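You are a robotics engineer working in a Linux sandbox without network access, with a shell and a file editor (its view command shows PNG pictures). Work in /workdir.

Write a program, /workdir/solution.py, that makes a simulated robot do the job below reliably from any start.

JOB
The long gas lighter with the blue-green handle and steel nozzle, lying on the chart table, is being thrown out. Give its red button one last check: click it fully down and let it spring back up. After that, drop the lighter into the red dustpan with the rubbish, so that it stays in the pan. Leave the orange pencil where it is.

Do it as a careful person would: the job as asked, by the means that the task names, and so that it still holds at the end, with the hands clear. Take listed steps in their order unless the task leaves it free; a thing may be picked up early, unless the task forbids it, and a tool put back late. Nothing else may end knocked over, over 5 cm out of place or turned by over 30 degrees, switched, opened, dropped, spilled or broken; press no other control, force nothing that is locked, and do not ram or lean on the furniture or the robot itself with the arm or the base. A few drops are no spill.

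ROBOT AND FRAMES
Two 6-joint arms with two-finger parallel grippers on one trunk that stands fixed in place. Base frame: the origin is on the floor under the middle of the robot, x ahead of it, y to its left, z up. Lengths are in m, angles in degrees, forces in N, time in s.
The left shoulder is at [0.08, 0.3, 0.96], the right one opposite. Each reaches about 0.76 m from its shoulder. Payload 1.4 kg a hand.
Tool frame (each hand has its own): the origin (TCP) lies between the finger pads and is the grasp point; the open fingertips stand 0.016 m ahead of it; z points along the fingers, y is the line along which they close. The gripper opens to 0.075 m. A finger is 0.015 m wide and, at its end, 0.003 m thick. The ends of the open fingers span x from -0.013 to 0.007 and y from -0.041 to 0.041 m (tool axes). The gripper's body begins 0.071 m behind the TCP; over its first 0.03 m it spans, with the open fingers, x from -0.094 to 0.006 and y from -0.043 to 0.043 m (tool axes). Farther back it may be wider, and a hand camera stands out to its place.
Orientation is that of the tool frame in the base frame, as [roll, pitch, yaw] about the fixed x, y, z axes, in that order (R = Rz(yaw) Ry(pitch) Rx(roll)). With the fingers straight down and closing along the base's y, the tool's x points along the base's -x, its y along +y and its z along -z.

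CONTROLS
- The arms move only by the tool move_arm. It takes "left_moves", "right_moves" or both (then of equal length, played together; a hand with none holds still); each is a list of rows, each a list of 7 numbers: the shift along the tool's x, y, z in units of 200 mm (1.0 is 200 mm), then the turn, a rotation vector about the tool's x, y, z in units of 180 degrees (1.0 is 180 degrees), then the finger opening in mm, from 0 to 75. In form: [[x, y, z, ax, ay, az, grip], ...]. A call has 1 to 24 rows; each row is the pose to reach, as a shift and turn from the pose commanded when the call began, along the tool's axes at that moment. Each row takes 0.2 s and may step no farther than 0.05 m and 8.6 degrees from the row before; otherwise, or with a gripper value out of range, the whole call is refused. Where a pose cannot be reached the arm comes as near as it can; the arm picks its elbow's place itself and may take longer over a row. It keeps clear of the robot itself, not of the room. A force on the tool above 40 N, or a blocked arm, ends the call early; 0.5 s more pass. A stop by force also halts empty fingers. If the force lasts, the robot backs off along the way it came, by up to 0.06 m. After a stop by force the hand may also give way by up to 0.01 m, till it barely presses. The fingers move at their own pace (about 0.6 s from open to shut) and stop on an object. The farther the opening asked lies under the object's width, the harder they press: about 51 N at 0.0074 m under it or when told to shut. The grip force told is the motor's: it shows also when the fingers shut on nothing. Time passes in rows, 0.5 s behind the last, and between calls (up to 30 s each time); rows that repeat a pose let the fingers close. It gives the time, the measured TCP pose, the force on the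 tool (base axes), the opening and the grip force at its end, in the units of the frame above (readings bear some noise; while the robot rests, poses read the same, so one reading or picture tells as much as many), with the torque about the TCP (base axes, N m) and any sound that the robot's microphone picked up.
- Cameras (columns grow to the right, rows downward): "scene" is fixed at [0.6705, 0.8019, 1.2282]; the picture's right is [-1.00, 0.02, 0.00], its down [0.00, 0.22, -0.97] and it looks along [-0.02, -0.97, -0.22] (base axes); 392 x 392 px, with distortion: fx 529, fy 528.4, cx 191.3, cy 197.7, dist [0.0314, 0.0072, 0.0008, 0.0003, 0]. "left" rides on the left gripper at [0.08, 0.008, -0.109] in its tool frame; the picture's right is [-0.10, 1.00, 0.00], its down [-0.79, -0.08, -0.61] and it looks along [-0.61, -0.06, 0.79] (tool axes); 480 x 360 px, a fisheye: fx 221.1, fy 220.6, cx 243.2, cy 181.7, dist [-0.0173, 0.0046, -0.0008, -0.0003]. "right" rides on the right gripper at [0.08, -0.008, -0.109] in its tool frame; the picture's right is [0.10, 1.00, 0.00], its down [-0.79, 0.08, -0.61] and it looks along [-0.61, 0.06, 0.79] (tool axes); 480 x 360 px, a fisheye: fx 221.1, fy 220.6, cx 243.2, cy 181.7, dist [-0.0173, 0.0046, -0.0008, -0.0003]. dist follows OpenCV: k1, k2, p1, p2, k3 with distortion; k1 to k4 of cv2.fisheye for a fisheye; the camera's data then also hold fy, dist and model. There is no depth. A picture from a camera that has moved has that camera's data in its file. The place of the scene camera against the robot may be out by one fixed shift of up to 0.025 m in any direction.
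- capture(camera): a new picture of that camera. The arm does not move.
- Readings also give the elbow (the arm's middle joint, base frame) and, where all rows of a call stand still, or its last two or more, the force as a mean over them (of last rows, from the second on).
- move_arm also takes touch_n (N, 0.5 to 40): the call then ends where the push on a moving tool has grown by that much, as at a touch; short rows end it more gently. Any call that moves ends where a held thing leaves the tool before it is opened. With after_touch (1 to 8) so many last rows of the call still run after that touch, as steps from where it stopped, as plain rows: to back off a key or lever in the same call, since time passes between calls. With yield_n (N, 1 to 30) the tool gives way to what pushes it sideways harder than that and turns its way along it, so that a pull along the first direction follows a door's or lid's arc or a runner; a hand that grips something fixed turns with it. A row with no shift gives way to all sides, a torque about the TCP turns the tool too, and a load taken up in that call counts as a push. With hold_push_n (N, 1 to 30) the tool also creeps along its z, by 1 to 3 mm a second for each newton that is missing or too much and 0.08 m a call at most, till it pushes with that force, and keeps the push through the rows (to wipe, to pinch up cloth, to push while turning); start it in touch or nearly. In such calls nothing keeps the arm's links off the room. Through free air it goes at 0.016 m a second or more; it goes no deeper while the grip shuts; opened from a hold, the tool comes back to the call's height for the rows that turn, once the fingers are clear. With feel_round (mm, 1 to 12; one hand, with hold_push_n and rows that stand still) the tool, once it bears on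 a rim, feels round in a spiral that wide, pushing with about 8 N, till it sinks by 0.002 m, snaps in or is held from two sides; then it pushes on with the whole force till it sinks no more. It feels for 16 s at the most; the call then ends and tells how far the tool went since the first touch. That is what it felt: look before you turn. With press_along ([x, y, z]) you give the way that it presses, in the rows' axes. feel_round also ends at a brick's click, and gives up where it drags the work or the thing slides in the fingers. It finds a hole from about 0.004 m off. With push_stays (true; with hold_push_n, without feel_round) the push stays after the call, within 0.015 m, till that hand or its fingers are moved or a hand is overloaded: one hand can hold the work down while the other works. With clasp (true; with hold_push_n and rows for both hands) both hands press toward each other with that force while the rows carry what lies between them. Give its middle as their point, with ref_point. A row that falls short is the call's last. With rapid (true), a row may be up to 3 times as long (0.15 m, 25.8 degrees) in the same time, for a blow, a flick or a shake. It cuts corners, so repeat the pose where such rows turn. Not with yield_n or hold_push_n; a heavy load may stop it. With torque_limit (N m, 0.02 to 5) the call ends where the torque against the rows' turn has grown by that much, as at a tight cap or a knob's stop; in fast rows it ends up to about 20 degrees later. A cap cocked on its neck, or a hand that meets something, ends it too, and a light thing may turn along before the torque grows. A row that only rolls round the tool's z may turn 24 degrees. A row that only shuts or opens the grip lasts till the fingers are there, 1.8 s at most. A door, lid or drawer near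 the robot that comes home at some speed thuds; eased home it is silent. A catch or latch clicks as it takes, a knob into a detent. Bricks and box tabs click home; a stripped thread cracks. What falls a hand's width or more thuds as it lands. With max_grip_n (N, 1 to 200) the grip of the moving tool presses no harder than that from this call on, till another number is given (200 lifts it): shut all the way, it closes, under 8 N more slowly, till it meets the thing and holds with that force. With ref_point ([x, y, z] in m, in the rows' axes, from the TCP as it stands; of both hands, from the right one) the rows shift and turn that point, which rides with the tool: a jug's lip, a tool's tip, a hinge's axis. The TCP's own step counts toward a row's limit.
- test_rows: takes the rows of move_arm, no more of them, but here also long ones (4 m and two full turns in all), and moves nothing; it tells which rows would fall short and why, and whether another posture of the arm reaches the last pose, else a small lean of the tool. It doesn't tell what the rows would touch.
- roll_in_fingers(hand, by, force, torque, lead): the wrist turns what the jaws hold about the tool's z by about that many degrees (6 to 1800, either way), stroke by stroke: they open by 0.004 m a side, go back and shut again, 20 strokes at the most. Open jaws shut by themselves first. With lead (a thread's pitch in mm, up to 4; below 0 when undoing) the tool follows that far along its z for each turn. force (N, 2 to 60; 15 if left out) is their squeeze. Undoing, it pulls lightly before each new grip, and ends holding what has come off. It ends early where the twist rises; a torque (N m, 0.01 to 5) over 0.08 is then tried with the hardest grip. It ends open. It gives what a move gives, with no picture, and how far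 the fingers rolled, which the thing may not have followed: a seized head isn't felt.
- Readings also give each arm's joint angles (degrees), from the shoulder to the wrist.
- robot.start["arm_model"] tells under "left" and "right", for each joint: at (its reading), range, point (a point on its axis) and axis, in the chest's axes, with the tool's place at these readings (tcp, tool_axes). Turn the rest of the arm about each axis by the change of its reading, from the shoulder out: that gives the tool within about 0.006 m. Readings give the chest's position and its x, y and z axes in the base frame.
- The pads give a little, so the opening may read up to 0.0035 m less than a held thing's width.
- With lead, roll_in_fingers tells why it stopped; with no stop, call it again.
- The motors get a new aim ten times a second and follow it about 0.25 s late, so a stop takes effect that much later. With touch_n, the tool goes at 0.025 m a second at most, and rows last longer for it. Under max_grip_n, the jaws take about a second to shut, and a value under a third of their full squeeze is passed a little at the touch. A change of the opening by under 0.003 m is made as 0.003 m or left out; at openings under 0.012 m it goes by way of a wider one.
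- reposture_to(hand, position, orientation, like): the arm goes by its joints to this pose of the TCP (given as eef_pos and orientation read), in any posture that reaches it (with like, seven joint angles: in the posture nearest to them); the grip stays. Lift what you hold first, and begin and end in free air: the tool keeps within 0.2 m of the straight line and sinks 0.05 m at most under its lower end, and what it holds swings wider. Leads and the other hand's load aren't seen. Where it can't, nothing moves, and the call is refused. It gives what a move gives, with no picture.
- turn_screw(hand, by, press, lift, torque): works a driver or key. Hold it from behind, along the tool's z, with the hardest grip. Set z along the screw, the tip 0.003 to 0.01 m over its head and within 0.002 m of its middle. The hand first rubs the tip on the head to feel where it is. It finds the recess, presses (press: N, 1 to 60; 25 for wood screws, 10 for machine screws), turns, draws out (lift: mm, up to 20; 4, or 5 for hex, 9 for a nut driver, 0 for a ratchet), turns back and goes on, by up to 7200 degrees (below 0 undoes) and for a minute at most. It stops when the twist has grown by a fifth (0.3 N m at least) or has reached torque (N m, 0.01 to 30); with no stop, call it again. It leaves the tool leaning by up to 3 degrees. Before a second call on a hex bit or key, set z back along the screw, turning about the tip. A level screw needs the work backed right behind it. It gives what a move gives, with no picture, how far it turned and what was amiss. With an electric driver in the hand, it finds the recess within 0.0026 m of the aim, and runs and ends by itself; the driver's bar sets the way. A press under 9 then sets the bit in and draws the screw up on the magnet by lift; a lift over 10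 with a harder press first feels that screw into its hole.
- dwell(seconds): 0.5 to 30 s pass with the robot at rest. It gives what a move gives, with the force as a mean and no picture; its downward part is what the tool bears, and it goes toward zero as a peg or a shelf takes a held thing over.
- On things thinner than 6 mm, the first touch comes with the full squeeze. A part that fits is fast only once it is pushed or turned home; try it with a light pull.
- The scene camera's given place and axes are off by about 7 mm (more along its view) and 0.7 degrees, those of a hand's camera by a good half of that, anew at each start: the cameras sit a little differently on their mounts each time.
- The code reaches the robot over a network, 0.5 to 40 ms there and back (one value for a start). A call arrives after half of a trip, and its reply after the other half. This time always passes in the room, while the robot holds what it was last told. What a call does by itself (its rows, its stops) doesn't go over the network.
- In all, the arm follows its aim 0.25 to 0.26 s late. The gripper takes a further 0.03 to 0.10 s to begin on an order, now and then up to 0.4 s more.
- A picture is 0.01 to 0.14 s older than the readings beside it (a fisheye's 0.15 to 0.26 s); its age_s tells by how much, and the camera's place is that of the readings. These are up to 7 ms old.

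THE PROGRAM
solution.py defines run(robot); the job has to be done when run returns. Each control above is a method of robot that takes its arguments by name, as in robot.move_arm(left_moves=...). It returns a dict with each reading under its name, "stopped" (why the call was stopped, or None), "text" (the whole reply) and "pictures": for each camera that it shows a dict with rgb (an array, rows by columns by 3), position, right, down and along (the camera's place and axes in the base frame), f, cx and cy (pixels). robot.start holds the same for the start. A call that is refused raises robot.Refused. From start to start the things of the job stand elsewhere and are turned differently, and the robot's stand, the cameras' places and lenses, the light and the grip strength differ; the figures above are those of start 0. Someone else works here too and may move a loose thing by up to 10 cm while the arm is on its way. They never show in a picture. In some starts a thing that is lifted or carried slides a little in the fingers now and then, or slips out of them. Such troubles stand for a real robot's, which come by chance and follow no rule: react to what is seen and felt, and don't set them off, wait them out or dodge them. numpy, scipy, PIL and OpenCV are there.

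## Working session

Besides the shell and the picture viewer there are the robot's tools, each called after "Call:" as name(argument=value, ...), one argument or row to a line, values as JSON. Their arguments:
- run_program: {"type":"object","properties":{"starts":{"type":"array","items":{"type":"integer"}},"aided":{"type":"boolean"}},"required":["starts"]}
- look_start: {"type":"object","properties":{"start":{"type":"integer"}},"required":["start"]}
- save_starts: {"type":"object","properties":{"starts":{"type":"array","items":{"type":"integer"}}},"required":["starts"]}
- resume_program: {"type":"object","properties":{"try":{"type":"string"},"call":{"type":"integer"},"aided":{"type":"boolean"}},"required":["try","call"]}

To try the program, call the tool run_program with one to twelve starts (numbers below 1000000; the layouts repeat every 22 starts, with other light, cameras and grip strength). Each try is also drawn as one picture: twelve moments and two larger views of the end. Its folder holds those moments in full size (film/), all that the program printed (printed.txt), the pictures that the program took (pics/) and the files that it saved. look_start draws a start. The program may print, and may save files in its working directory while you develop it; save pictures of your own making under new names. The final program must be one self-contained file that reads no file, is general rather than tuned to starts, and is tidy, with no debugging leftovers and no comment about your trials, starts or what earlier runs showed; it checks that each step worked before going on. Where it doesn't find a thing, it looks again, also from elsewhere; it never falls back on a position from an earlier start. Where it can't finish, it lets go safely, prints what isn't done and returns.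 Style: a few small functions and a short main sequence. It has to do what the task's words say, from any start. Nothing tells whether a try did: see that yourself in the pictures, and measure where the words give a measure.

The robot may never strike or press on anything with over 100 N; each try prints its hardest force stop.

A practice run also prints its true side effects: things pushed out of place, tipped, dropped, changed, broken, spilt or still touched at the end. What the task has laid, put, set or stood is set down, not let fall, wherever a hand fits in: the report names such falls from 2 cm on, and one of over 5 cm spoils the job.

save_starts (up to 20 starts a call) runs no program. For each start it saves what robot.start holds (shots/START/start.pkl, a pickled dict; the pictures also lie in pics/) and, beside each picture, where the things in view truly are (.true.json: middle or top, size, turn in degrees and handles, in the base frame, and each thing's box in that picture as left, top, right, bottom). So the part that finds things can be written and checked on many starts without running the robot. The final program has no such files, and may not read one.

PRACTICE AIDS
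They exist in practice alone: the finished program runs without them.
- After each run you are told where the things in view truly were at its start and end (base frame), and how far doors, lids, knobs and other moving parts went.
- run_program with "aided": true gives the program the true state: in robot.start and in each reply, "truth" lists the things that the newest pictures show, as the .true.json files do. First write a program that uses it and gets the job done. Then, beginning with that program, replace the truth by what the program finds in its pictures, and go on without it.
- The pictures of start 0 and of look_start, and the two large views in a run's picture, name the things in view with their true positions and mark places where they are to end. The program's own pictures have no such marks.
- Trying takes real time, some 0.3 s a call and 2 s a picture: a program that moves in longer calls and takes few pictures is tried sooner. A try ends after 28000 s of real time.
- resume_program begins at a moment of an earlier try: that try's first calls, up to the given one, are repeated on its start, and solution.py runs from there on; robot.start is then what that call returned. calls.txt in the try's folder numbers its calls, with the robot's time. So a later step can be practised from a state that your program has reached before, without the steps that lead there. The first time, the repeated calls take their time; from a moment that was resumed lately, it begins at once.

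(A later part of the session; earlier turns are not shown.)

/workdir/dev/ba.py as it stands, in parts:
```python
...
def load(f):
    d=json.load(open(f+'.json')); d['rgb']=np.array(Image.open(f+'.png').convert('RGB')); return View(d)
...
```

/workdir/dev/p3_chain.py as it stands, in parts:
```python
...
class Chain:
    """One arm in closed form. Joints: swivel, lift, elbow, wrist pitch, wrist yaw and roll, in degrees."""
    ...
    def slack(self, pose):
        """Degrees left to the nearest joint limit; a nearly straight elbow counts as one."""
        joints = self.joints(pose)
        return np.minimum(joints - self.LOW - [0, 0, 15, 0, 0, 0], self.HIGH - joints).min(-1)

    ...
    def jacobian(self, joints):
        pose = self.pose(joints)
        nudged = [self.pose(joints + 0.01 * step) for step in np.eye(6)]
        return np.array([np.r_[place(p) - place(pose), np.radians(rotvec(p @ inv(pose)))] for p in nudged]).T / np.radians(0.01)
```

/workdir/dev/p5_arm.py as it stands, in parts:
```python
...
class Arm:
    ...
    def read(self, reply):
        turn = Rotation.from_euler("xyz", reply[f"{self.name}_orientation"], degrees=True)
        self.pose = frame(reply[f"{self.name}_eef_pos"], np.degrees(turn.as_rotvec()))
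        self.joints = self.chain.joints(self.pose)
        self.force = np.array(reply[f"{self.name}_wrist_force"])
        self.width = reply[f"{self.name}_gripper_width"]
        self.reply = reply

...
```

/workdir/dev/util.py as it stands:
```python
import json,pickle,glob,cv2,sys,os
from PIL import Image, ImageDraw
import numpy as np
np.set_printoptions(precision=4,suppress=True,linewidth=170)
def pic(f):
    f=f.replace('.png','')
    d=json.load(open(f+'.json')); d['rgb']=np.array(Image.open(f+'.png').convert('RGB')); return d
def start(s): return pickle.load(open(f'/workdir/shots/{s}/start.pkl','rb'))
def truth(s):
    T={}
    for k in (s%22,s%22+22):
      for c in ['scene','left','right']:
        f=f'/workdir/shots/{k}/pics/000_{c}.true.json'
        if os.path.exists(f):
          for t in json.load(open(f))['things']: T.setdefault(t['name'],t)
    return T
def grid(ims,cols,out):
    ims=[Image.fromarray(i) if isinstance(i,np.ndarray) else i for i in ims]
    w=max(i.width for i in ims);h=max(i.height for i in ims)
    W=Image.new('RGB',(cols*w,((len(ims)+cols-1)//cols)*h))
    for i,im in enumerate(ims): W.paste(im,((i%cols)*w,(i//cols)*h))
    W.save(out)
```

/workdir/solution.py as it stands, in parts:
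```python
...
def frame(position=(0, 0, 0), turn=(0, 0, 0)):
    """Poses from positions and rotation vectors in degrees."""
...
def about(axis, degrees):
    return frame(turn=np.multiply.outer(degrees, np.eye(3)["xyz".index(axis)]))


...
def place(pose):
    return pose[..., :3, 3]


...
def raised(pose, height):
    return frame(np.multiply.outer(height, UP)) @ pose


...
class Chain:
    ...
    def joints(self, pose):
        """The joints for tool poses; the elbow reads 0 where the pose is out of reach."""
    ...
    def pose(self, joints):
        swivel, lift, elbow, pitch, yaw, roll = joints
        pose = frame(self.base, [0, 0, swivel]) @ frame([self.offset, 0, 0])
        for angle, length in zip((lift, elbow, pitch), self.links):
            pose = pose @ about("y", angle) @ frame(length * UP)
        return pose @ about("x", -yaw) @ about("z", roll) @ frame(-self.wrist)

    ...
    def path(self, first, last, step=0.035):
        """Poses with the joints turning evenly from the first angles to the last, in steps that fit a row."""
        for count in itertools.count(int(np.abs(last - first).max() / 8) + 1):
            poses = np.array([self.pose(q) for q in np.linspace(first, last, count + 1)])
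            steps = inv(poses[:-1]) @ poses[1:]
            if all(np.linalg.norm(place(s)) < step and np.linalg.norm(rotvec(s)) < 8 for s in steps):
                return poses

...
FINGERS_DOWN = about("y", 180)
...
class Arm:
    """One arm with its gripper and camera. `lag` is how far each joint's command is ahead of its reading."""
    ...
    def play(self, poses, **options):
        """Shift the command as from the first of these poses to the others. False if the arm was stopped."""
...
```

View /tmp/z.png

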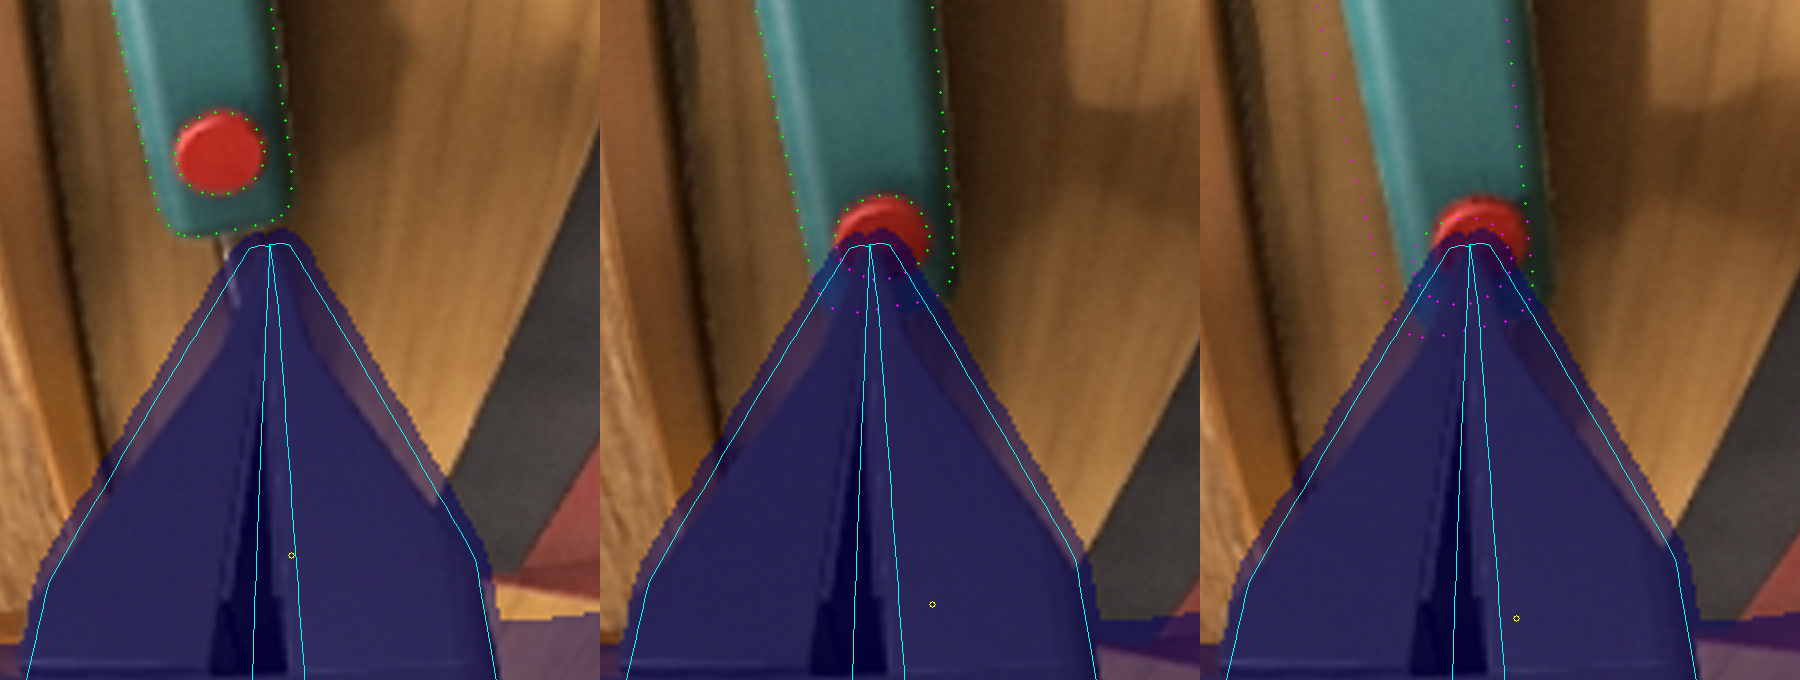

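```bash
cd /workdir/dev && cat > t9.py <<'EOF'
exec(open('load.py').read())
ims=[]
for n in ['101_scene','104_scene','119_scene']:
    im=pic(f'../runs/005_start0/pics/{n}')['rgb'][265:345,270:340]; ims.append(cv2.resize(im,None,fx=8,fy=8,interpolation=cv2.INTER_CUBIC))
for n in ['092_left','097_left','136_left']:
    im=pic(f'../runs/005_start0/pics/{n}')['rgb'][115:195,205:275]; ims.append(cv2.resize(im,None,fx=8,fy=8,interpolation=cv2.INTER_CUBIC))
grid(ims,3,'/tmp/z.png')
EOF
python t9.py; cat ../runs/005_start0/pics/097_left.json; head -20 ../runs/005_start0/calls.txt | cut -c1-200
```

```text
{"position": [0.481, 0.2194, 1.0229], "right": [0.9951, 0.0114, 0.098], "down": [-0.0624, -0.698, 0.7134], "along": [0.0766, -0.716, -0.6939], "f": 221.1, "cx": 243.2, "cy": 181.7, "fy": 220.6, "dist": [-0.0173, 0.0046, -0.0008, -0.0003], "model": "fisheye", "age_s": 0.231}1 1.4 s move_arm
2 3.1 s move_arm
3 4.1 s dwell
4 4.1 s capture
5 5.9 s move_arm
6 8.6 s move_arm
7 9.4 s move_arm
8 10.1 s move_arm
9 12.1 s dwell
10 12.8 s move_arm
11 13.7 s move_arm
12 14.5 s move_arm
13 15.2 s move_arm
14 16.0 s move_arm
15 18.1 s dwell
16 18.8 s move_arm
17 19.5 s move_arm
18 20.5 s move_arm
19 21.2 s move_arm
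20 22.1 s move_arm
```

View /tmp/z.png

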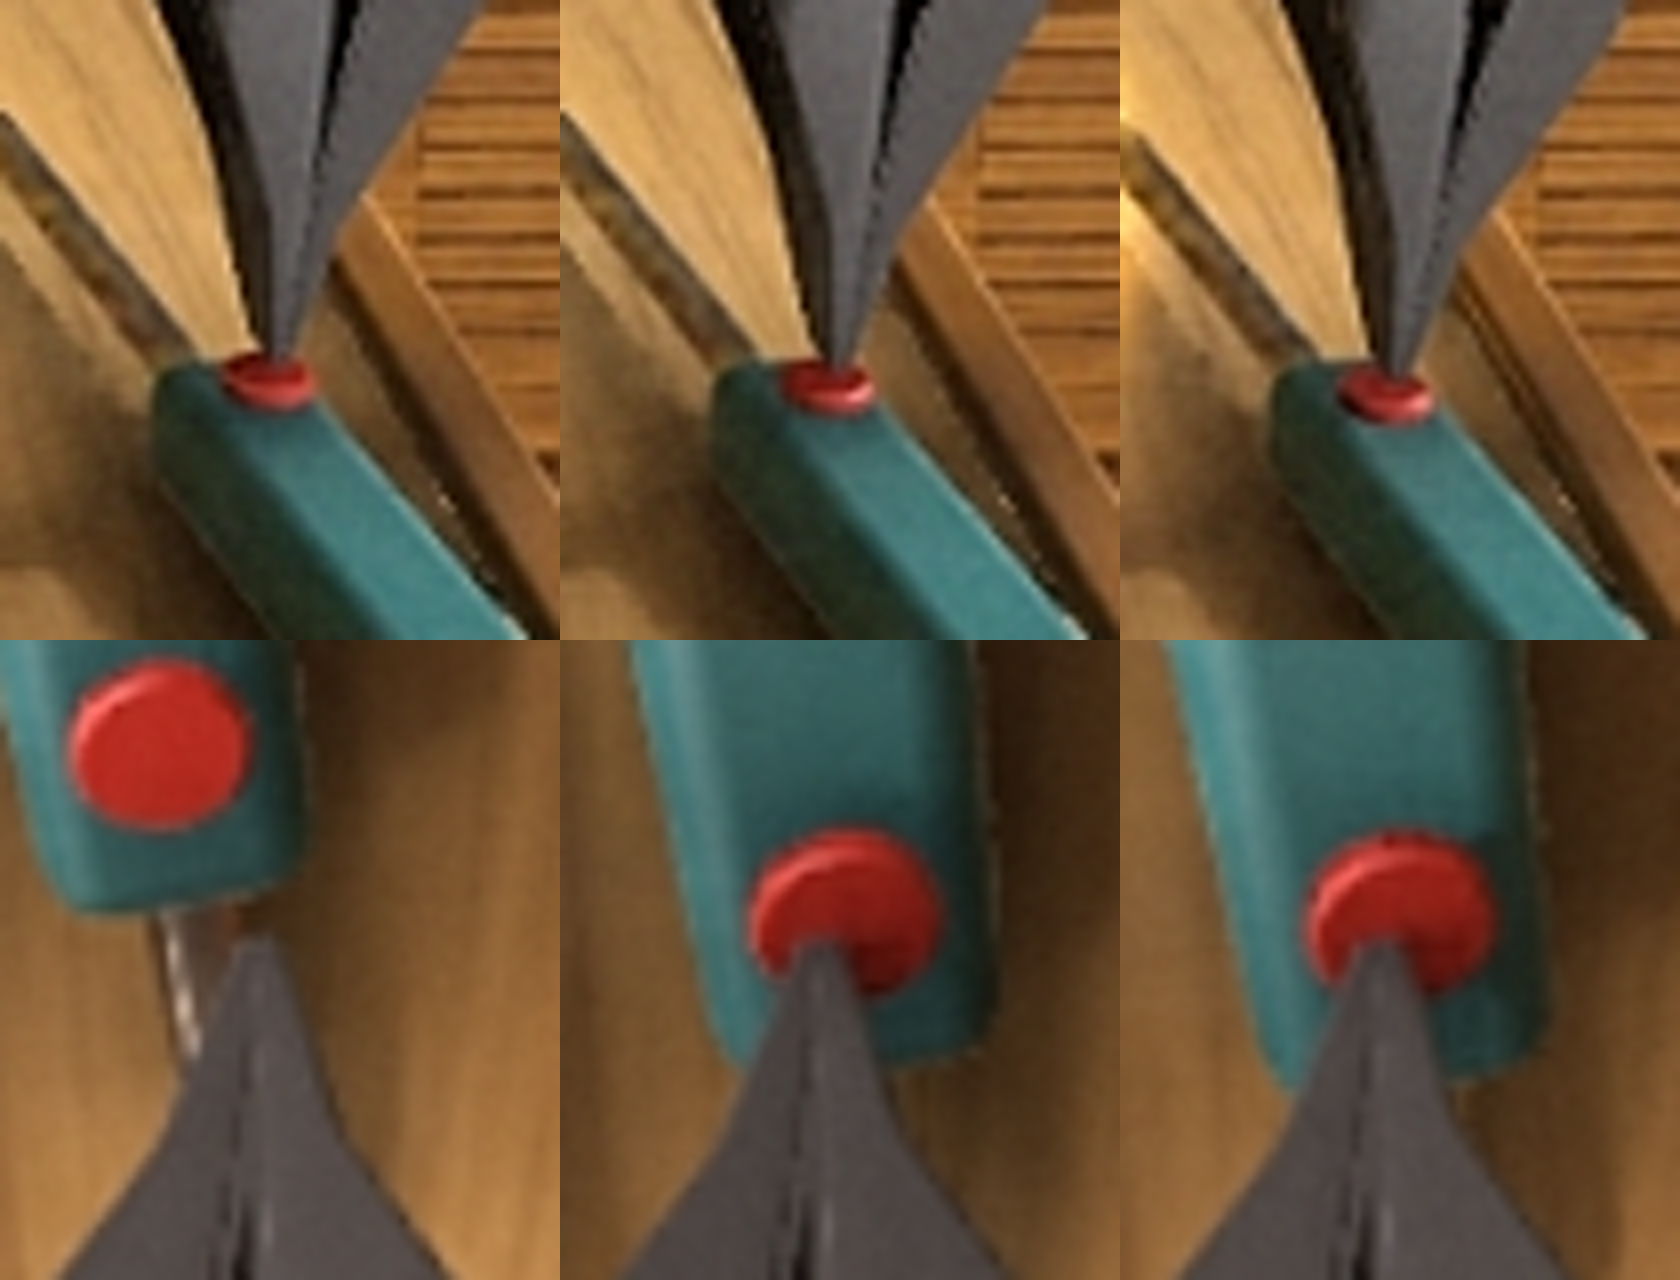

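```bash
cd /workdir/dev && cat > t10.py <<'EOF'
exec(open('load.py').read())
D=pickle.load(open('../runs/005_start0/log.pkl','rb'))
d=start(0); c=Chain(d['arm_model']['left'],np.array(d['chest position']))
lag=np.array([q-a for q,a,f,t in D['press']]); tau=np.array([-c.jacobian(a).T@np.r_[f,t] for q,a,f,t in D['press']])
for l,t in zip(lag,tau): print(l.round(2),t.round(2))
for j in range(6):
    k=np.polyfit(np.radians(lag[6:,j]),tau[6:,j],1); print(j,k, 'zero at',np.degrees(-k[1]/k[0]))
dd=D['data']; lag=np.array([q-a for q,a,*_ in dd]); tau=np.array([-c.jacobian(a).T@np.r_[f,t] for q,a,b,f,f2,t in dd]); mv=np.diff([a for q,a,*_ in dd],axis=0); dq=np.diff([q for q,a,*_ in dd],axis=0)
for j in range(6):
    print(j,'up',lag[1:,j][mv[:,j]>.15].round(1),'\n  down',lag[1:,j][mv[:,j]<-.15].round(1),'\n tau range',tau[:,j].min().round(2),tau[:,j].max().round(2),np.corrcoef(tau[1:,j],np.sign(dq[:,j]))[0,1].round(2),np.corrcoef(tau[1:,j],lag[1:,j])[0,1].round(2))
# finger scale
L=pickle.load(open('../runs/004_start0/log.pkl','rb'))
ims=[]
for e in [e for e in L if e[0]=='cap'][:4]:
    print(e[2]['left_gripper_width']); ims.append(cv2.resize(e[1]['pictures']['left']['rgb'][140:180,160:320],None,fx=10,fy=10,interpolation=cv2.INTER_CUBIC))
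grid(ims,1,'/tmp/z.png')
ims=[cv2.resize(pic(f)['rgb'][250:350,240:350],None,fx=3,fy=3) for f in sorted(glob.glob('../runs/005_start0/pics/1*_scene.png'))[:10]]
grid(ims,5,'/tmp/z2.png')
EOF
python t10.py
```

```text
[ 0.44  1.96 -1.59 -0.37 -0.5   0.24] [ 0.05 -0.24 -1.79 -1.97  0.04  0.29]
[ 0.37  1.91 -0.84 -1.02 -0.4   0.19] [-0.06  1.6   1.15  0.23 -0.08 -0.05]
[ 0.35  1.85 -0.3  -1.5  -0.4   0.17] [ 0.07  3.39  2.88  1.06 -0.16 -0.17]
[ 0.36  1.81  0.37 -2.14 -0.4   0.18] [ 0.28  4.49  3.8   1.42 -0.16 -0.26]
[ 0.4   2.58 -0.29 -1.66 -0.41  0.3 ] [ 0.23  4.86  4.35  1.74 -0.22 -0.37]
[ 0.39  2.68  0.13 -2.1  -0.46  0.3 ] [ 0.15  4.69  4.22  1.72 -0.24 -0.32]
[ 0.36  2.65  0.62 -2.56 -0.46  0.26] [ 0.38  5.16  3.79  0.93 -0.14 -0.17]
[ 0.39  3.28  0.24 -2.36 -0.48  0.25] [ 0.36  4.84  3.41  0.63 -0.16 -0.11]
[ 0.4   3.52  0.42 -2.61 -0.59  0.27] [ 0.55  5.95  4.83  1.53 -0.25 -0.26]
[ 0.39  3.89  0.32 -2.67 -0.59  0.2 ] [ 0.83  6.62  4.78  1.08 -0.12 -0.17]
[ 0.41  4.04  0.64 -3.05 -0.64  0.23] [ 0.8   6.54  4.5   0.81 -0.13 -0.14]
[ 0.53  4.11  1.06 -3.46 -0.94  0.32] [ 0.23  6.8   4.63  0.78 -0.36 -0.19]
[ 0.51  4.34  1.27 -3.77 -0.9   0.33] [ 0.4   7.19  4.85  0.74 -0.28 -0.18]
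[ 0.57  4.98  0.76 -3.51 -1.02  0.33] [ 0.64  7.43  4.62  0.33 -0.28 -0.1 ]
[ 0.56  5.34  0.77 -3.65 -1.03  0.35] [ 0.5   7.91  4.66  0.1  -0.31 -0.07]
[ 0.59  5.49  1.13 -4.08 -1.09  0.38] [ 0.92  8.42  5.27  0.4  -0.25 -0.11]
[ 0.71  5.65  1.43 -4.45 -1.39  0.48] [ 0.83  8.69  5.32  0.28 -0.29 -0.11]
[ 0.76  5.95  1.52 -4.69 -1.48  0.44] [ 0.6   9.06  5.45  0.17 -0.42 -0.09]
[ 0.74  6.35  1.47 -4.81 -1.5   0.45] [ 1.19  9.03  5.2  -0.07 -0.22 -0.03]
[ 0.83  6.7   1.44 -4.87 -1.67  0.56] [ 1.12  9.13  5.18 -0.16 -0.25 -0.01]
[ 0.84  6.9   1.72 -5.27 -1.73  0.57] [ 1.05 10.04  5.78 -0.07 -0.39 -0.09]
[ 0.95  7.55  1.21 -4.97 -1.99  0.61] [ 1.11  9.81  5.32 -0.41 -0.33  0.01]
[ 0.92  7.69  1.63 -5.54 -1.99  0.58] [ 1.12 10.58  5.69 -0.52 -0.38  0.04]
[ 0.99  8.11  1.5  -5.48 -2.21  0.67] [ 0.81 10.67  5.49 -0.78 -0.46  0.1 ]
0 [55.6917  0.1281] zero at -0.13181111573799092
1 [61.4867  2.2358] zero at -2.0834398765310094
2 [61.8253  3.7837] zero at -3.5064499170768877
3 [29.1075  2.3486] zero at -4.6229795091759005
4 [ 7.8525 -0.1123] zero at 0.8193132956740034
5 [29.5938 -0.3044] zero at 0.5893209024855366
0 up [ 0.3  0.2  0.   0.1  0.3  0.1  0.2  0.1  0.4  0.2  0.2  0.2 -0.   0.1  0.1  0.1  0.2  0.1  0.2] 
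  down [ 0.1 -0.2 -0.  -0.1 -0.2 -0.2 -0.3  0.1 -0.1 -0.1  0.2 -0.2 -0.1 -0.2 -0.1 -0.1 -0.1 -0.2  0.  -0.1 -0.1 -0.1 -0.2 -0. ] 
 tau range -0.75 0.84 0.41 0.33
1 up [ 1.2  0.4  1.4  0.7  1.4  1.2  1.3  0.8  1.   1.   0.3  1.4 -0.   1.4  1.1  0.9] 
  down [-0.   0.  -0.6 -0.2 -0.2 -0.  -0.6 -0.4 -0.3 -0.3  0.5 -0.1  0.3  0.4 -0.2 -0.1  0.2  0.8] 
 tau range -2.22 1.79 -0.11 -0.39
2 up [-1.7 -1.9 -1.9 -1.9 -2.5 -1.4 -1.6 -1.9 -2.2 -1.9 -1.2 -1.2 -0.8 -1.5 -2.  -2.  -1.9 -2.1 -1.5 -1.9 -1.6 -1.7 -2. ] 
  down [-2.9 -2.2 -2.  -2.1 -2.3 -3.1 -1.5 -1.7 -1.2 -1.6 -1.2 -2.1 -1.2 -2.3 -1.6 -2.8 -2.5 -1.5 -1.7 -2.4] 
 tau range -3.57 3.57 0.55 0.39
3 up [1.  0.9 0.9 1.1 0.8 0.8 1.4 1.1 1.  0.4 0.4 0.6 0.7 0.3 0.8 0.3 0.9 0.8 1.1 0.9 0.5 0.9 0.5 0.4 1.2 0.8] 
  down [0.2 0.6 0.9 1.1 0.4 0.9 0.2 0.2 0.1 1.  0.8 0.5 1.  0.8 0.6 0.6] 
 tau range -3.03 3.44 -0.09 -0.03
4 up [0.6 0.4 0.6 0.6 0.5 0.6 0.7 0.6 0.2 0.4 0.5 0.7 0.5 0.8 0.8 0.7 0.3 0.8 0.5] 
  down [-0.   0.2  0.1  0.2 -0.   0.  -0.1  0.1 -0.1 -0.1  0.1 -0.   0.2] 
 tau range -0.17 0.21 0.27 0.36
5 up [ 0.1  0.   0.1  0.2  0.2  0.1  0.3  0.1  0.2  0.2  0.3  0.2  0.1 -0.  -0.   0.4] 
  down [-0.1 -0.1 -0.2 -0.4 -0.2 -0.3 -0.4 -0.1 -0.2 -0.5 -0.5 -0.5 -0.1 -0.5 -0.5 -0.4 -0.5 -0.2 -0.7] 
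 tau range -0.6 0.58 0.02 0.21
0.075
0.05
0.028
0.0
```

View /tmp/z.png

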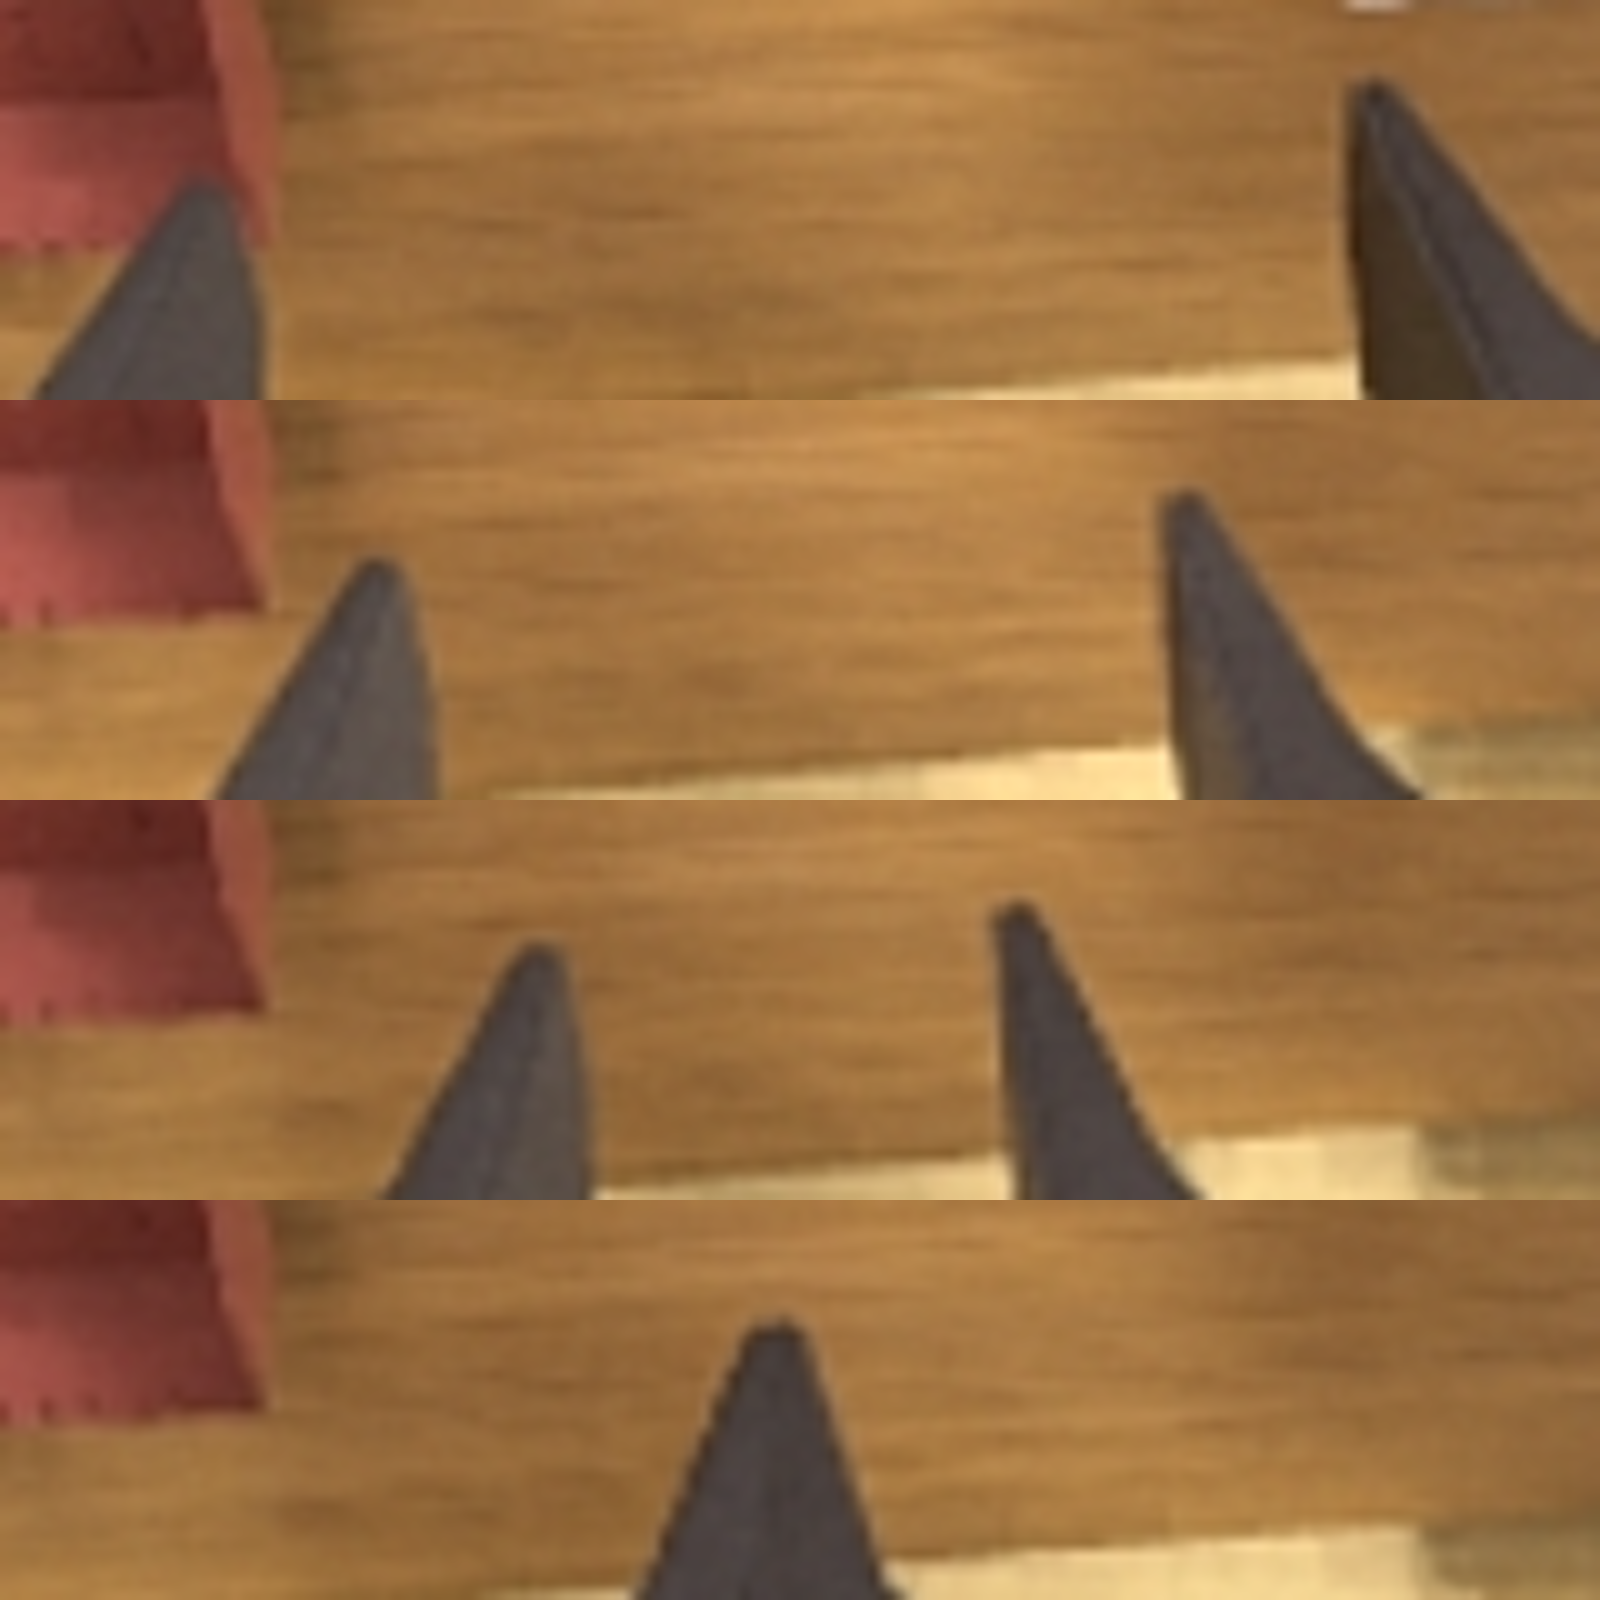

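View /tmp/z2.png

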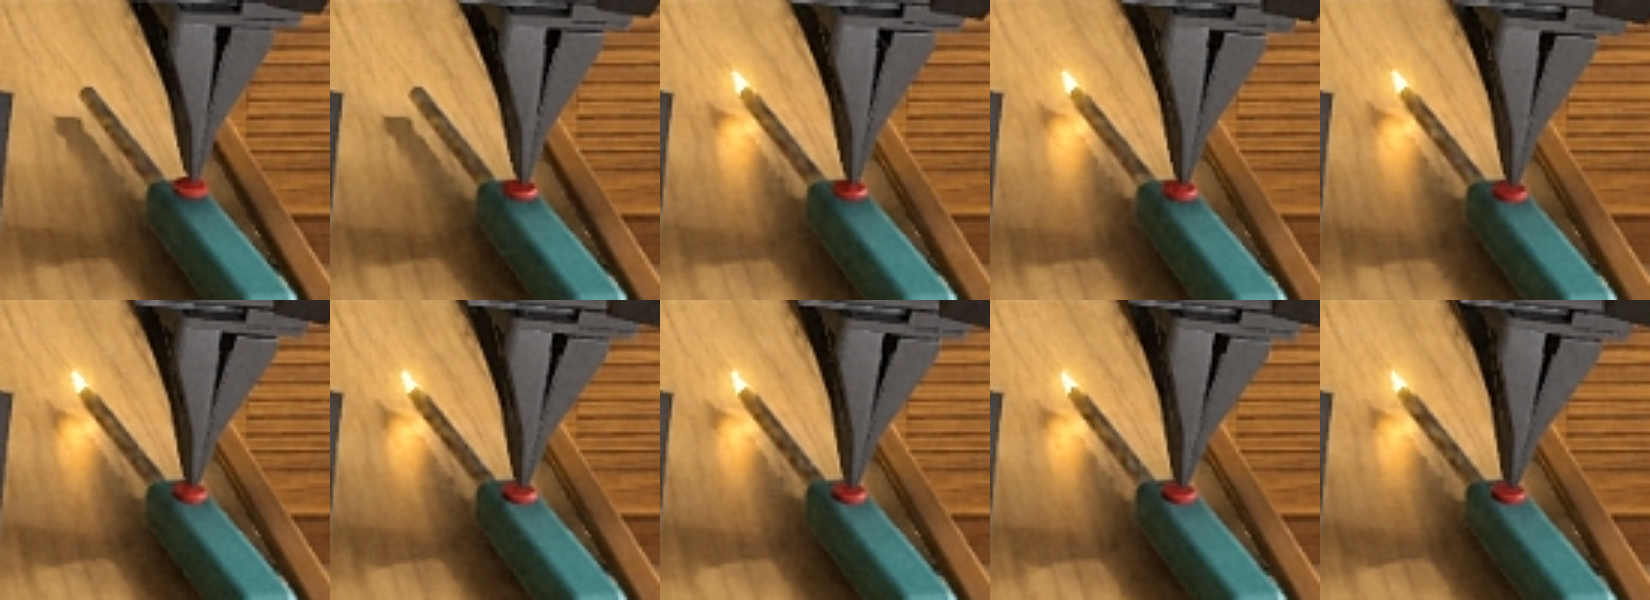

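```bash
cd /workdir/dev && cat > x2.py <<'EOF'
import pickle
np.set_printoptions(precision=2,suppress=True,linewidth=170)
def run(robot):
    L=Arm(robot,'left'); c=L.chain; F=L.FRICTION
    st=dict(cmd=L.joints.copy())
    def go(qs):
        poses=[c.pose(st['cmd'])]
        for q,n in qs:
            p=list(c.path(st['cmd'],q)[1:]); poses+=p+[p[-1]]*n; st['cmd']=q.copy()
        L.play(np.array(poses))
    go([(c.joints(raised(L.pose,0.1)),0)])
    rng=np.random.default_rng(1); out={}
    for home in (frame([0.5,0.15,1.0],[0,0,-20])@about('y',-25)@FINGERS_DOWN@about('z',60), frame([0.68,0.2,1.02],[0,0,-10])@about('y',-45)@FINGERS_DOWN@about('z',-30)):
      go([(c.joints(home),2)])
      for name in ('plain','lead','shake','shake2'):
        centre=st['cmd']-L.joints; E=[]; EQ=[]
        for k in range(8):
            goal=frame(rng.normal(size=3)*[0.015,0.015,0.01])@home; t=c.joints(goal); e=[]; eq=[]
            for it in range(3):
                way=np.sign(t-L.joints); before=L.joints.copy()
                if name=='plain':
                    go([(st['cmd']+t-L.joints,0)])
                elif name=='lead':
                    go([(t+centre+0.6*F*way*(np.abs(t-L.joints)>0.1),0)])
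                    lag=st['cmd']-L.joints; moved=L.joints-before
                    centre=np.where(np.abs(moved)>0.1,0.5*centre+0.5*(lag-0.6*F*np.sign(moved)),centre+0.7*(t-L.joints))
                elif name=='shake':
                    go([(t+centre+a*F*way,1) for a in (1,-0.8,0.6,-0.4,0)]); centre=st['cmd']-L.joints
                else:
                    go([(t+centre+a*F*way,0) for a in (1.3,-1.3,1.1,-1.1,0.9,-0.9,0.6,-0.6,0)]); centre=st['cmd']-L.joints
                e.append(1000*(place(L.pose)-place(goal))); eq.append(L.joints-t)
            E.append(e); EQ.append(eq)
        E=np.array(E); print(name,'centre',centre,'\n',np.sqrt((E**2).mean(0)).ravel(),'\n',np.abs(E).max(0).ravel(),'\n',np.sqrt((np.array(EQ)**2).mean(0))[[0,2]].ravel())
EOF
cat p[0-8]_*.py x2.py > ../solution.py
```

```text
(no output)
```

Call:
run_program(
  starts=[1,2],
  aided=true,
)

```text
start 1: the program ran to its end; ended at 350 s after 238 calls; force stops 6, the hardest at 105 N; side effects: none; picture: runs/006_start1/film.png
truly, at the start (base frame, m): lighter button middle [0.436, 0.175, 0.909], slid to -0.0 (shut 0.0, open 0.003); long gas lighter middle [0.436, 0.142, 0.892], turned -90.0 degrees; dustpan middle [0.691, -0.036, 0.912], turned 162.0 degrees; pilot book door latch middle [0.405, -0.158, 0.84], turned to 0.0 degrees (shut 0.0, open 90.0); chart pencil middle [0.616, 0.28, 0.884], turned -90.0 degrees; portable radio middle [0.65, -0.3, 1.015], turned -90.0 degrees; top navigation drawer middle [0.581, 0.11, 0.724], slid to 0.0 (shut 0.0, open 0.336); pilot book door middle [0.421, -0.239, 0.476], turned to 0.0 degrees (shut 0.0, open 105.0); harbour chart middle [0.6, 0.64, 0.88], its own corners [[0.439, 0.842, 0.88], [0.461, 0.422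, 0.88], [0.761, 0.438, 0.881], [0.739, 0.858, 0.88]], 100% lying open
truly, at the end (base frame, m): lighter button middle [0.513, 0.159, 0.894], slid to -0.0 (shut 0.0, open 0.003); long gas lighter middle [0.516, 0.123, 0.894], turned -58.0 degrees; dustpan middle [0.691, -0.036, 0.912], turned 162.0 degrees; pilot book door latch middle [0.405, -0.158, 0.84], turned to 0.0 degrees (shut 0.0, open 90.0); portable radio middle [0.65, -0.3, 1.015], turned -90.0 degrees; harbour chart middle [0.612, 0.663, 0.88], its own corners [[0.446, 0.861, 0.88], [0.479, 0.442, 0.88], [0.778, 0.466, 0.881], [0.745, 0.885, 0.88]], 100% lying open; pilot book door middle [0.421, -0.239, 0.476], turned to 0.0 degrees (shut 0.0, open 105.0)
truly, parts that move: lighter button slides from 0 (shut) to 3 (open) mm: -0 at the start, -0 to -0 on the way, -0 at the end; pilot book door latch turns from 0 (shut) to 90 (open) degrees: 0 at the start, 0 to 0 on the way, 0 at the end; top navigation drawer slides from 0 (shut) to 336 (open) mm: 0 at the start, 0 to 0 on the way, 0 at the end; pilot book door turns from 0 (shut) to 105 (open) degrees: 0 at the start, 0 to 0 on the way, 0 at the end; plotter mark button slides from 0 (shut) to 3 (open) mm: -0 at the start, -0 to -0 on the way, -0 at the end; plotter clear button slides from 0 (shut) to 3 (open) mm: -0 at the start, -0 to -0 on the way, -0 at the end; plotter power button slides from 0 (shut) to 3 (open) mm: -0 at the start, -0 to -0 on the way, -0 at the end; anchor watch knob turns from 0 (shut) to 150 (open) degrees: 0 at the start, 0 to 0 on the way, 0 at the end
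plain centre [ 0.11  0.86 -1.06  0.3  -0.06  0.51] 
 [2.03 1.07 6.55 0.56 0.59 1.78 0.42 0.67 1.19] 
 [ 3.45  1.82 11.28  1.22  1.43  3.53  0.59  1.23  2.33] 
 [0.28 1.15 0.72 0.48 0.28 0.22 0.09 0.15 0.33 0.31 0.15 0.08]
lead centre [ 0.24 -0.23 -0.44  0.43 -0.36  0.12] 
 [0.84 0.94 2.11 1.09 0.59 1.29 1.22 0.81 1.52] 
 [1.43 1.81 3.43 1.99 1.32 1.83 2.67 1.33 2.97] 
 [0.15 0.3  0.35 0.23 0.33 0.16 0.08 0.07 0.31 0.45 0.11 0.13]
shake centre [-0.04 -0.3   0.01 -0.11  0.19 -0.09] 
 [0.77 0.86 1.14 0.59 0.54 1.17 0.71 0.38 1.14] 
 [1.02 1.67 2.78 1.11 1.09 2.33 1.49 0.81 2.02] 
 [0.15 0.17 0.18 0.22 0.22 0.22 0.09 0.25 0.36 0.33 0.13 0.19]
shake2 centre [ 0.06 -0.07 -0.21 -0.06 -0.02  0.06] 
 [1.17 0.72 1.08 0.87 0.75 1.4  0.71 0.58 1.17] 
 [1.96 1.09 1.75 1.56 1.85 3.35 1.54 1.15 2.28] 
 [0.13 0.25 0.46 0.24 0.12 0.11 0.07 0.18 0.35 0.33 0.07 0.16]
plain centre [ 0.4   2.05 -3.06  1.47 -0.66 -0.19] 
 [241.04  90.21  74.25 262.88 194.82  90.   299.63 160.99  94.98] 
 [434.44 189.89 121.35 501.96 495.61 175.46 501.06 426.01 169.06] 
 [ 18.76  70.9  112.88  67.95  12.7   35.42  32.46  78.55 120.27  81.94  18.9   21.32]
lead centre [-1517.57  2122.02 -3148.78  1807.91   256.25   424.27] 
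 [566.03 430.19 287.44 578.21 446.51 336.18 594.33 453.14 296.32] 
 [716.55 538.32 512.87 715.95 539.73 520.51 715.25 588.63 511.91] 
 [94.21 57.16 67.98 83.35 55.11 42.65 95.07 57.91 64.22 66.67 47.51 34.21]
shake centre [-3482.85  2886.56 -4064.21  3083.23   473.75  -999.15] 
 [487.86 447.85 375.21 461.56 489.83 359.86 468.49 478.97 396.66] 
 [747.38 712.41 660.68 789.77 746.83 657.08 788.97 747.93 660.38] 
 [87.21 42.37 60.62 61.98 24.67 78.79 88.49 38.46 51.25 79.18 30.7  74.95]
shake2 centre [-4682.21  2413.41 -4177.68  6263.28 -1087.4  -1876.9 ] 
 [268.56 604.27 144.73 301.3  608.01 123.61 304.39 610.02 134.19] 
 [433.83 640.89 241.69 430.43 650.69 247.42 427.83 651.39 247.92] 
 [ 49.29  21.79   9.73 131.84  64.53  49.75  51.03  20.85  10.98 137.96  71.08  65.94]

start 2: the program ran to its end; ended at 292 s after 218 calls; force stops 3, the hardest at 44 N; side effects: none; picture: runs/006_start2/film.png
truly, at the start (base frame, m): lighter button middle [0.465, 0.147, 0.909], slid to -0.0 (shut 0.0, open 0.003); long gas lighter middle [0.46, 0.179, 0.892], turned 98.0 degrees; dustpan middle [0.71, -0.128, 0.912], turned 88.0 degrees; pilot book door latch middle [0.405, -0.208, 0.84], turned to 0.0 degrees (shut 0.0, open 90.0); portable radio middle [0.65, -0.35, 1.015], turned -90.0 degrees; top navigation drawer middle [0.581, 0.06, 0.724], slid to 0.0 (shut 0.0, open 0.336); chart pencil middle [0.71, 0.23, 0.884], turned -90.0 degrees; harbour chart middle [0.6, 0.59, 0.88], its own corners [[0.439, 0.792, 0.88], [0.461, 0.372, 0.88], [0.761, 0.388, 0.881], [0.739, 0.808, 0.88]], 100% lying open; top chart drawer middle [0.578, 0.58, 0.743], slid to 0.0 (shut 0.0, open 0.336); pilot book door middle [0.421, -0.289, 0.476], turned to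 0.0 degrees (shut 0.0, open 105.0)
truly, at the end (base frame, m): lighter button middle [0.481, 0.14, 0.909], slid to -0.0 (shut 0.0, open 0.003); long gas lighter middle [0.453, 0.156, 0.892], turned 151.0 degrees; dustpan middle [0.71, -0.128, 0.912], turned 88.0 degrees; pilot book door latch middle [0.405, -0.208, 0.84], turned to 0.0 degrees (shut 0.0, open 90.0); portable radio middle [0.65, -0.35, 1.015], turned -90.0 degrees; pilot book door middle [0.421, -0.289, 0.476], turned to 0.0 degrees (shut 0.0, open 105.0)
truly, parts that move: lighter button slides from 0 (shut) to 3 (open) mm: -0 at the start, -0 to -0 on the way, -0 at the end; pilot book door latch turns from 0 (shut) to 90 (open) degrees: 0 at the start, 0 to 0 on the way, 0 at the end; top navigation drawer slides from 0 (shut) to 336 (open) mm: 0 at the start, 0 to 0 on the way, 0 at the end; top chart drawer slides from 0 (shut) to 336 (open) mm: 0 at the start, 0 to 0 on the way, 0 at the end; pilot book door turns from 0 (shut) to 105 (open) degrees: 0 at the start, 0 to 0 on the way, 0 at the end; plotter power button slides from 0 (shut) to 3 (open) mm: -0 at the start, -0 to -0 on the way, -0 at the end; plotter mark button slides from 0 (shut) to 3 (open) mm: -0 at the start, -0 to -0 on the way, -0 at the end; plotter clear button slides from 0 (shut) to 3 (open) mm: -0 at the start, -0 to -0 on the way, -0 at the end
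plain centre [-0.31  0.14  0.05 -0.17  0.05  0.41] 
 [1.33 1.88 6.51 0.53 0.86 1.54 0.72 0.59 0.74] 
 [2.48 4.12 8.68 0.93 1.08 3.02 1.07 1.08 1.02] 
 [0.33 1.23 0.97 0.76 0.36 0.36 0.12 0.22 0.37 0.26 0.1  0.2 ]
lead centre [-0.05  0.05 -0.36  0.    0.21 -0.06] 
 [1.66 1.01 2.16 0.36 0.7  1.75 0.88 0.85 1.67] 
 [3.13 2.34 3.52 0.63 1.52 3.14 1.56 1.3  3.27] 
 [0.12 0.47 0.86 0.54 0.22 0.22 0.1  0.17 0.5  0.34 0.1  0.11]
shake centre [-0.09 -0.03 -0.4   0.13  0.01  0.07] 
 [1.3  0.74 1.89 1.07 0.43 1.47 0.55 0.74 1.57] 
 [1.83 1.19 3.89 1.91 0.83 3.94 1.09 1.57 2.96] 
 [0.12 0.24 0.48 0.26 0.15 0.16 0.09 0.27 0.31 0.24 0.11 0.16]
shake2 centre [ 0.15  0.27 -0.86  0.51 -0.1   0.11] 
 [1.07 0.8  2.01 1.04 0.93 2.14 1.25 0.72 1.68] 
 [2.02 1.65 2.82 1.52 2.11 3.55 2.64 1.38 2.8 ] 
 [0.08 0.33 0.54 0.38 0.12 0.17 0.1  0.2  0.41 0.36 0.12 0.18]
plain centre [ 0.12  3.75 -7.19  3.55  0.05 -0.39] 
 [314.77  32.2  114.82 341.36  55.62 115.2  342.97  43.5  135.4 ] 
 [527.41  81.01 205.58 526.41 128.77 201.19 528.51  80.17 217.79] 
 [27.15 66.67 79.8  43.47 17.39 28.7  26.28 71.97 95.96 54.65 17.64 25.5 ]
lead centre [  747.99  2783.59 -2989.35    30.89    -6.17    70.22] 
 [565.85  61.68 141.15 559.6   92.62 141.49 575.41 162.3  128.23] 
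 [668.9  139.44 196.41 669.1  196.4  194.01 656.13 421.4  195.66] 
 [ 47.82 102.24  89.63  26.96  21.03  31.34  54.05  96.25  87.83  27.08  25.72  31.19]
shake centre [ 2958.9   3694.64 -4304.09   715.65  -584.24  -258.21] 
 [630.85 442.96  75.04 631.91 446.8   75.71 633.27 449.27  67.94] 
 [681.45 486.09 100.47 681.55 486.09 104.17 664.75 490.39 100.47] 
 [90.4  37.7  53.81 28.   25.32 13.04 90.15 36.95 54.93 30.54 23.61 14.62]
shake2 centre [ 5051.88  4064.04 -4979.15  1608.95   -11.59  -803.18] 
 [728.42 517.14  90.77 728.28 516.4   88.4  729.69 517.52  88.81] 
 [803.17 554.14 155.99 803.07 555.04 153.69 803.07 555.14 153.69] 
 [87.26 20.94 38.62 37.73 32.83 30.35 87.27 21.33 39.57 39.72 33.16 30.54]
```

```bash
cd /workdir/dev && cat > t11.py <<'EOF'
exec(open('load.py').read())
d=start(1); c=Chain(d['arm_model']['left'],np.array(d['chest position']))
h=frame([0.68,0.2,1.02],[0,0,-10])@about('y',-45)@FINGERS_DOWN@about('z',-30)
print(c.joints(h),c.slack(h), 1000*(place(c.pose(c.joints(h)))-place(h)))
h=frame([0.5,0.15,1.0],[0,0,-20])@about('y',-25)@FINGERS_DOWN@about('z',60)
print(c.joints(h),c.slack(h))
print(d['arm_model']['left']['range'])
EOF
python t11.py; sed -n 96,125p ../runs/006_start1/calls.txt | cut -c1-150
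```

```text
[ -6.6748  61.1395   0.      73.9088  -2.3506 -27.6474] -15.0 [-13.7157   1.6051  -7.6108]
[-23.9297  25.5009  57.9522  71.5986   1.6597  56.4375] 29.40144708325738
[[-148.0, 173.0], [-88.0, 118.0], [0.0, 0.0], [2.0, 175.0], [-88.0, 88.0], [2.0, 178.0], [-118.0, 118.0]]
96 153.3 s move_arm
97 155.7 s move_arm
98 158.0 s move_arm
99 161.5 s move_arm
100 162.2 s move_arm
101 162.9 s move_arm
102 163.8 s move_arm
103 164.9 s move_arm
104 166.4 s move_arm
105 168.7 s move_arm
106 169.9 s move_arm
107 170.6 s move_arm
108 171.3 s move_arm
109 172.0 s move_arm
110 172.7 s move_arm
111 174.3 s move_arm
112 177.8 s move_arm
113 179.9 s move_arm
114 181.3 s move_arm
115 182.2 s move_arm
116 186.4 s move_arm
117 187.1 s move_arm
118 191.2 s move_arm
119 194.7 s move_arm
120 198.0 s move_arm
121 198.7 s move_arm
122 203.1 s move_arm
123 205.2 s move_arm
124 208.1 s move_arm
125 208.8 s move_arm
```

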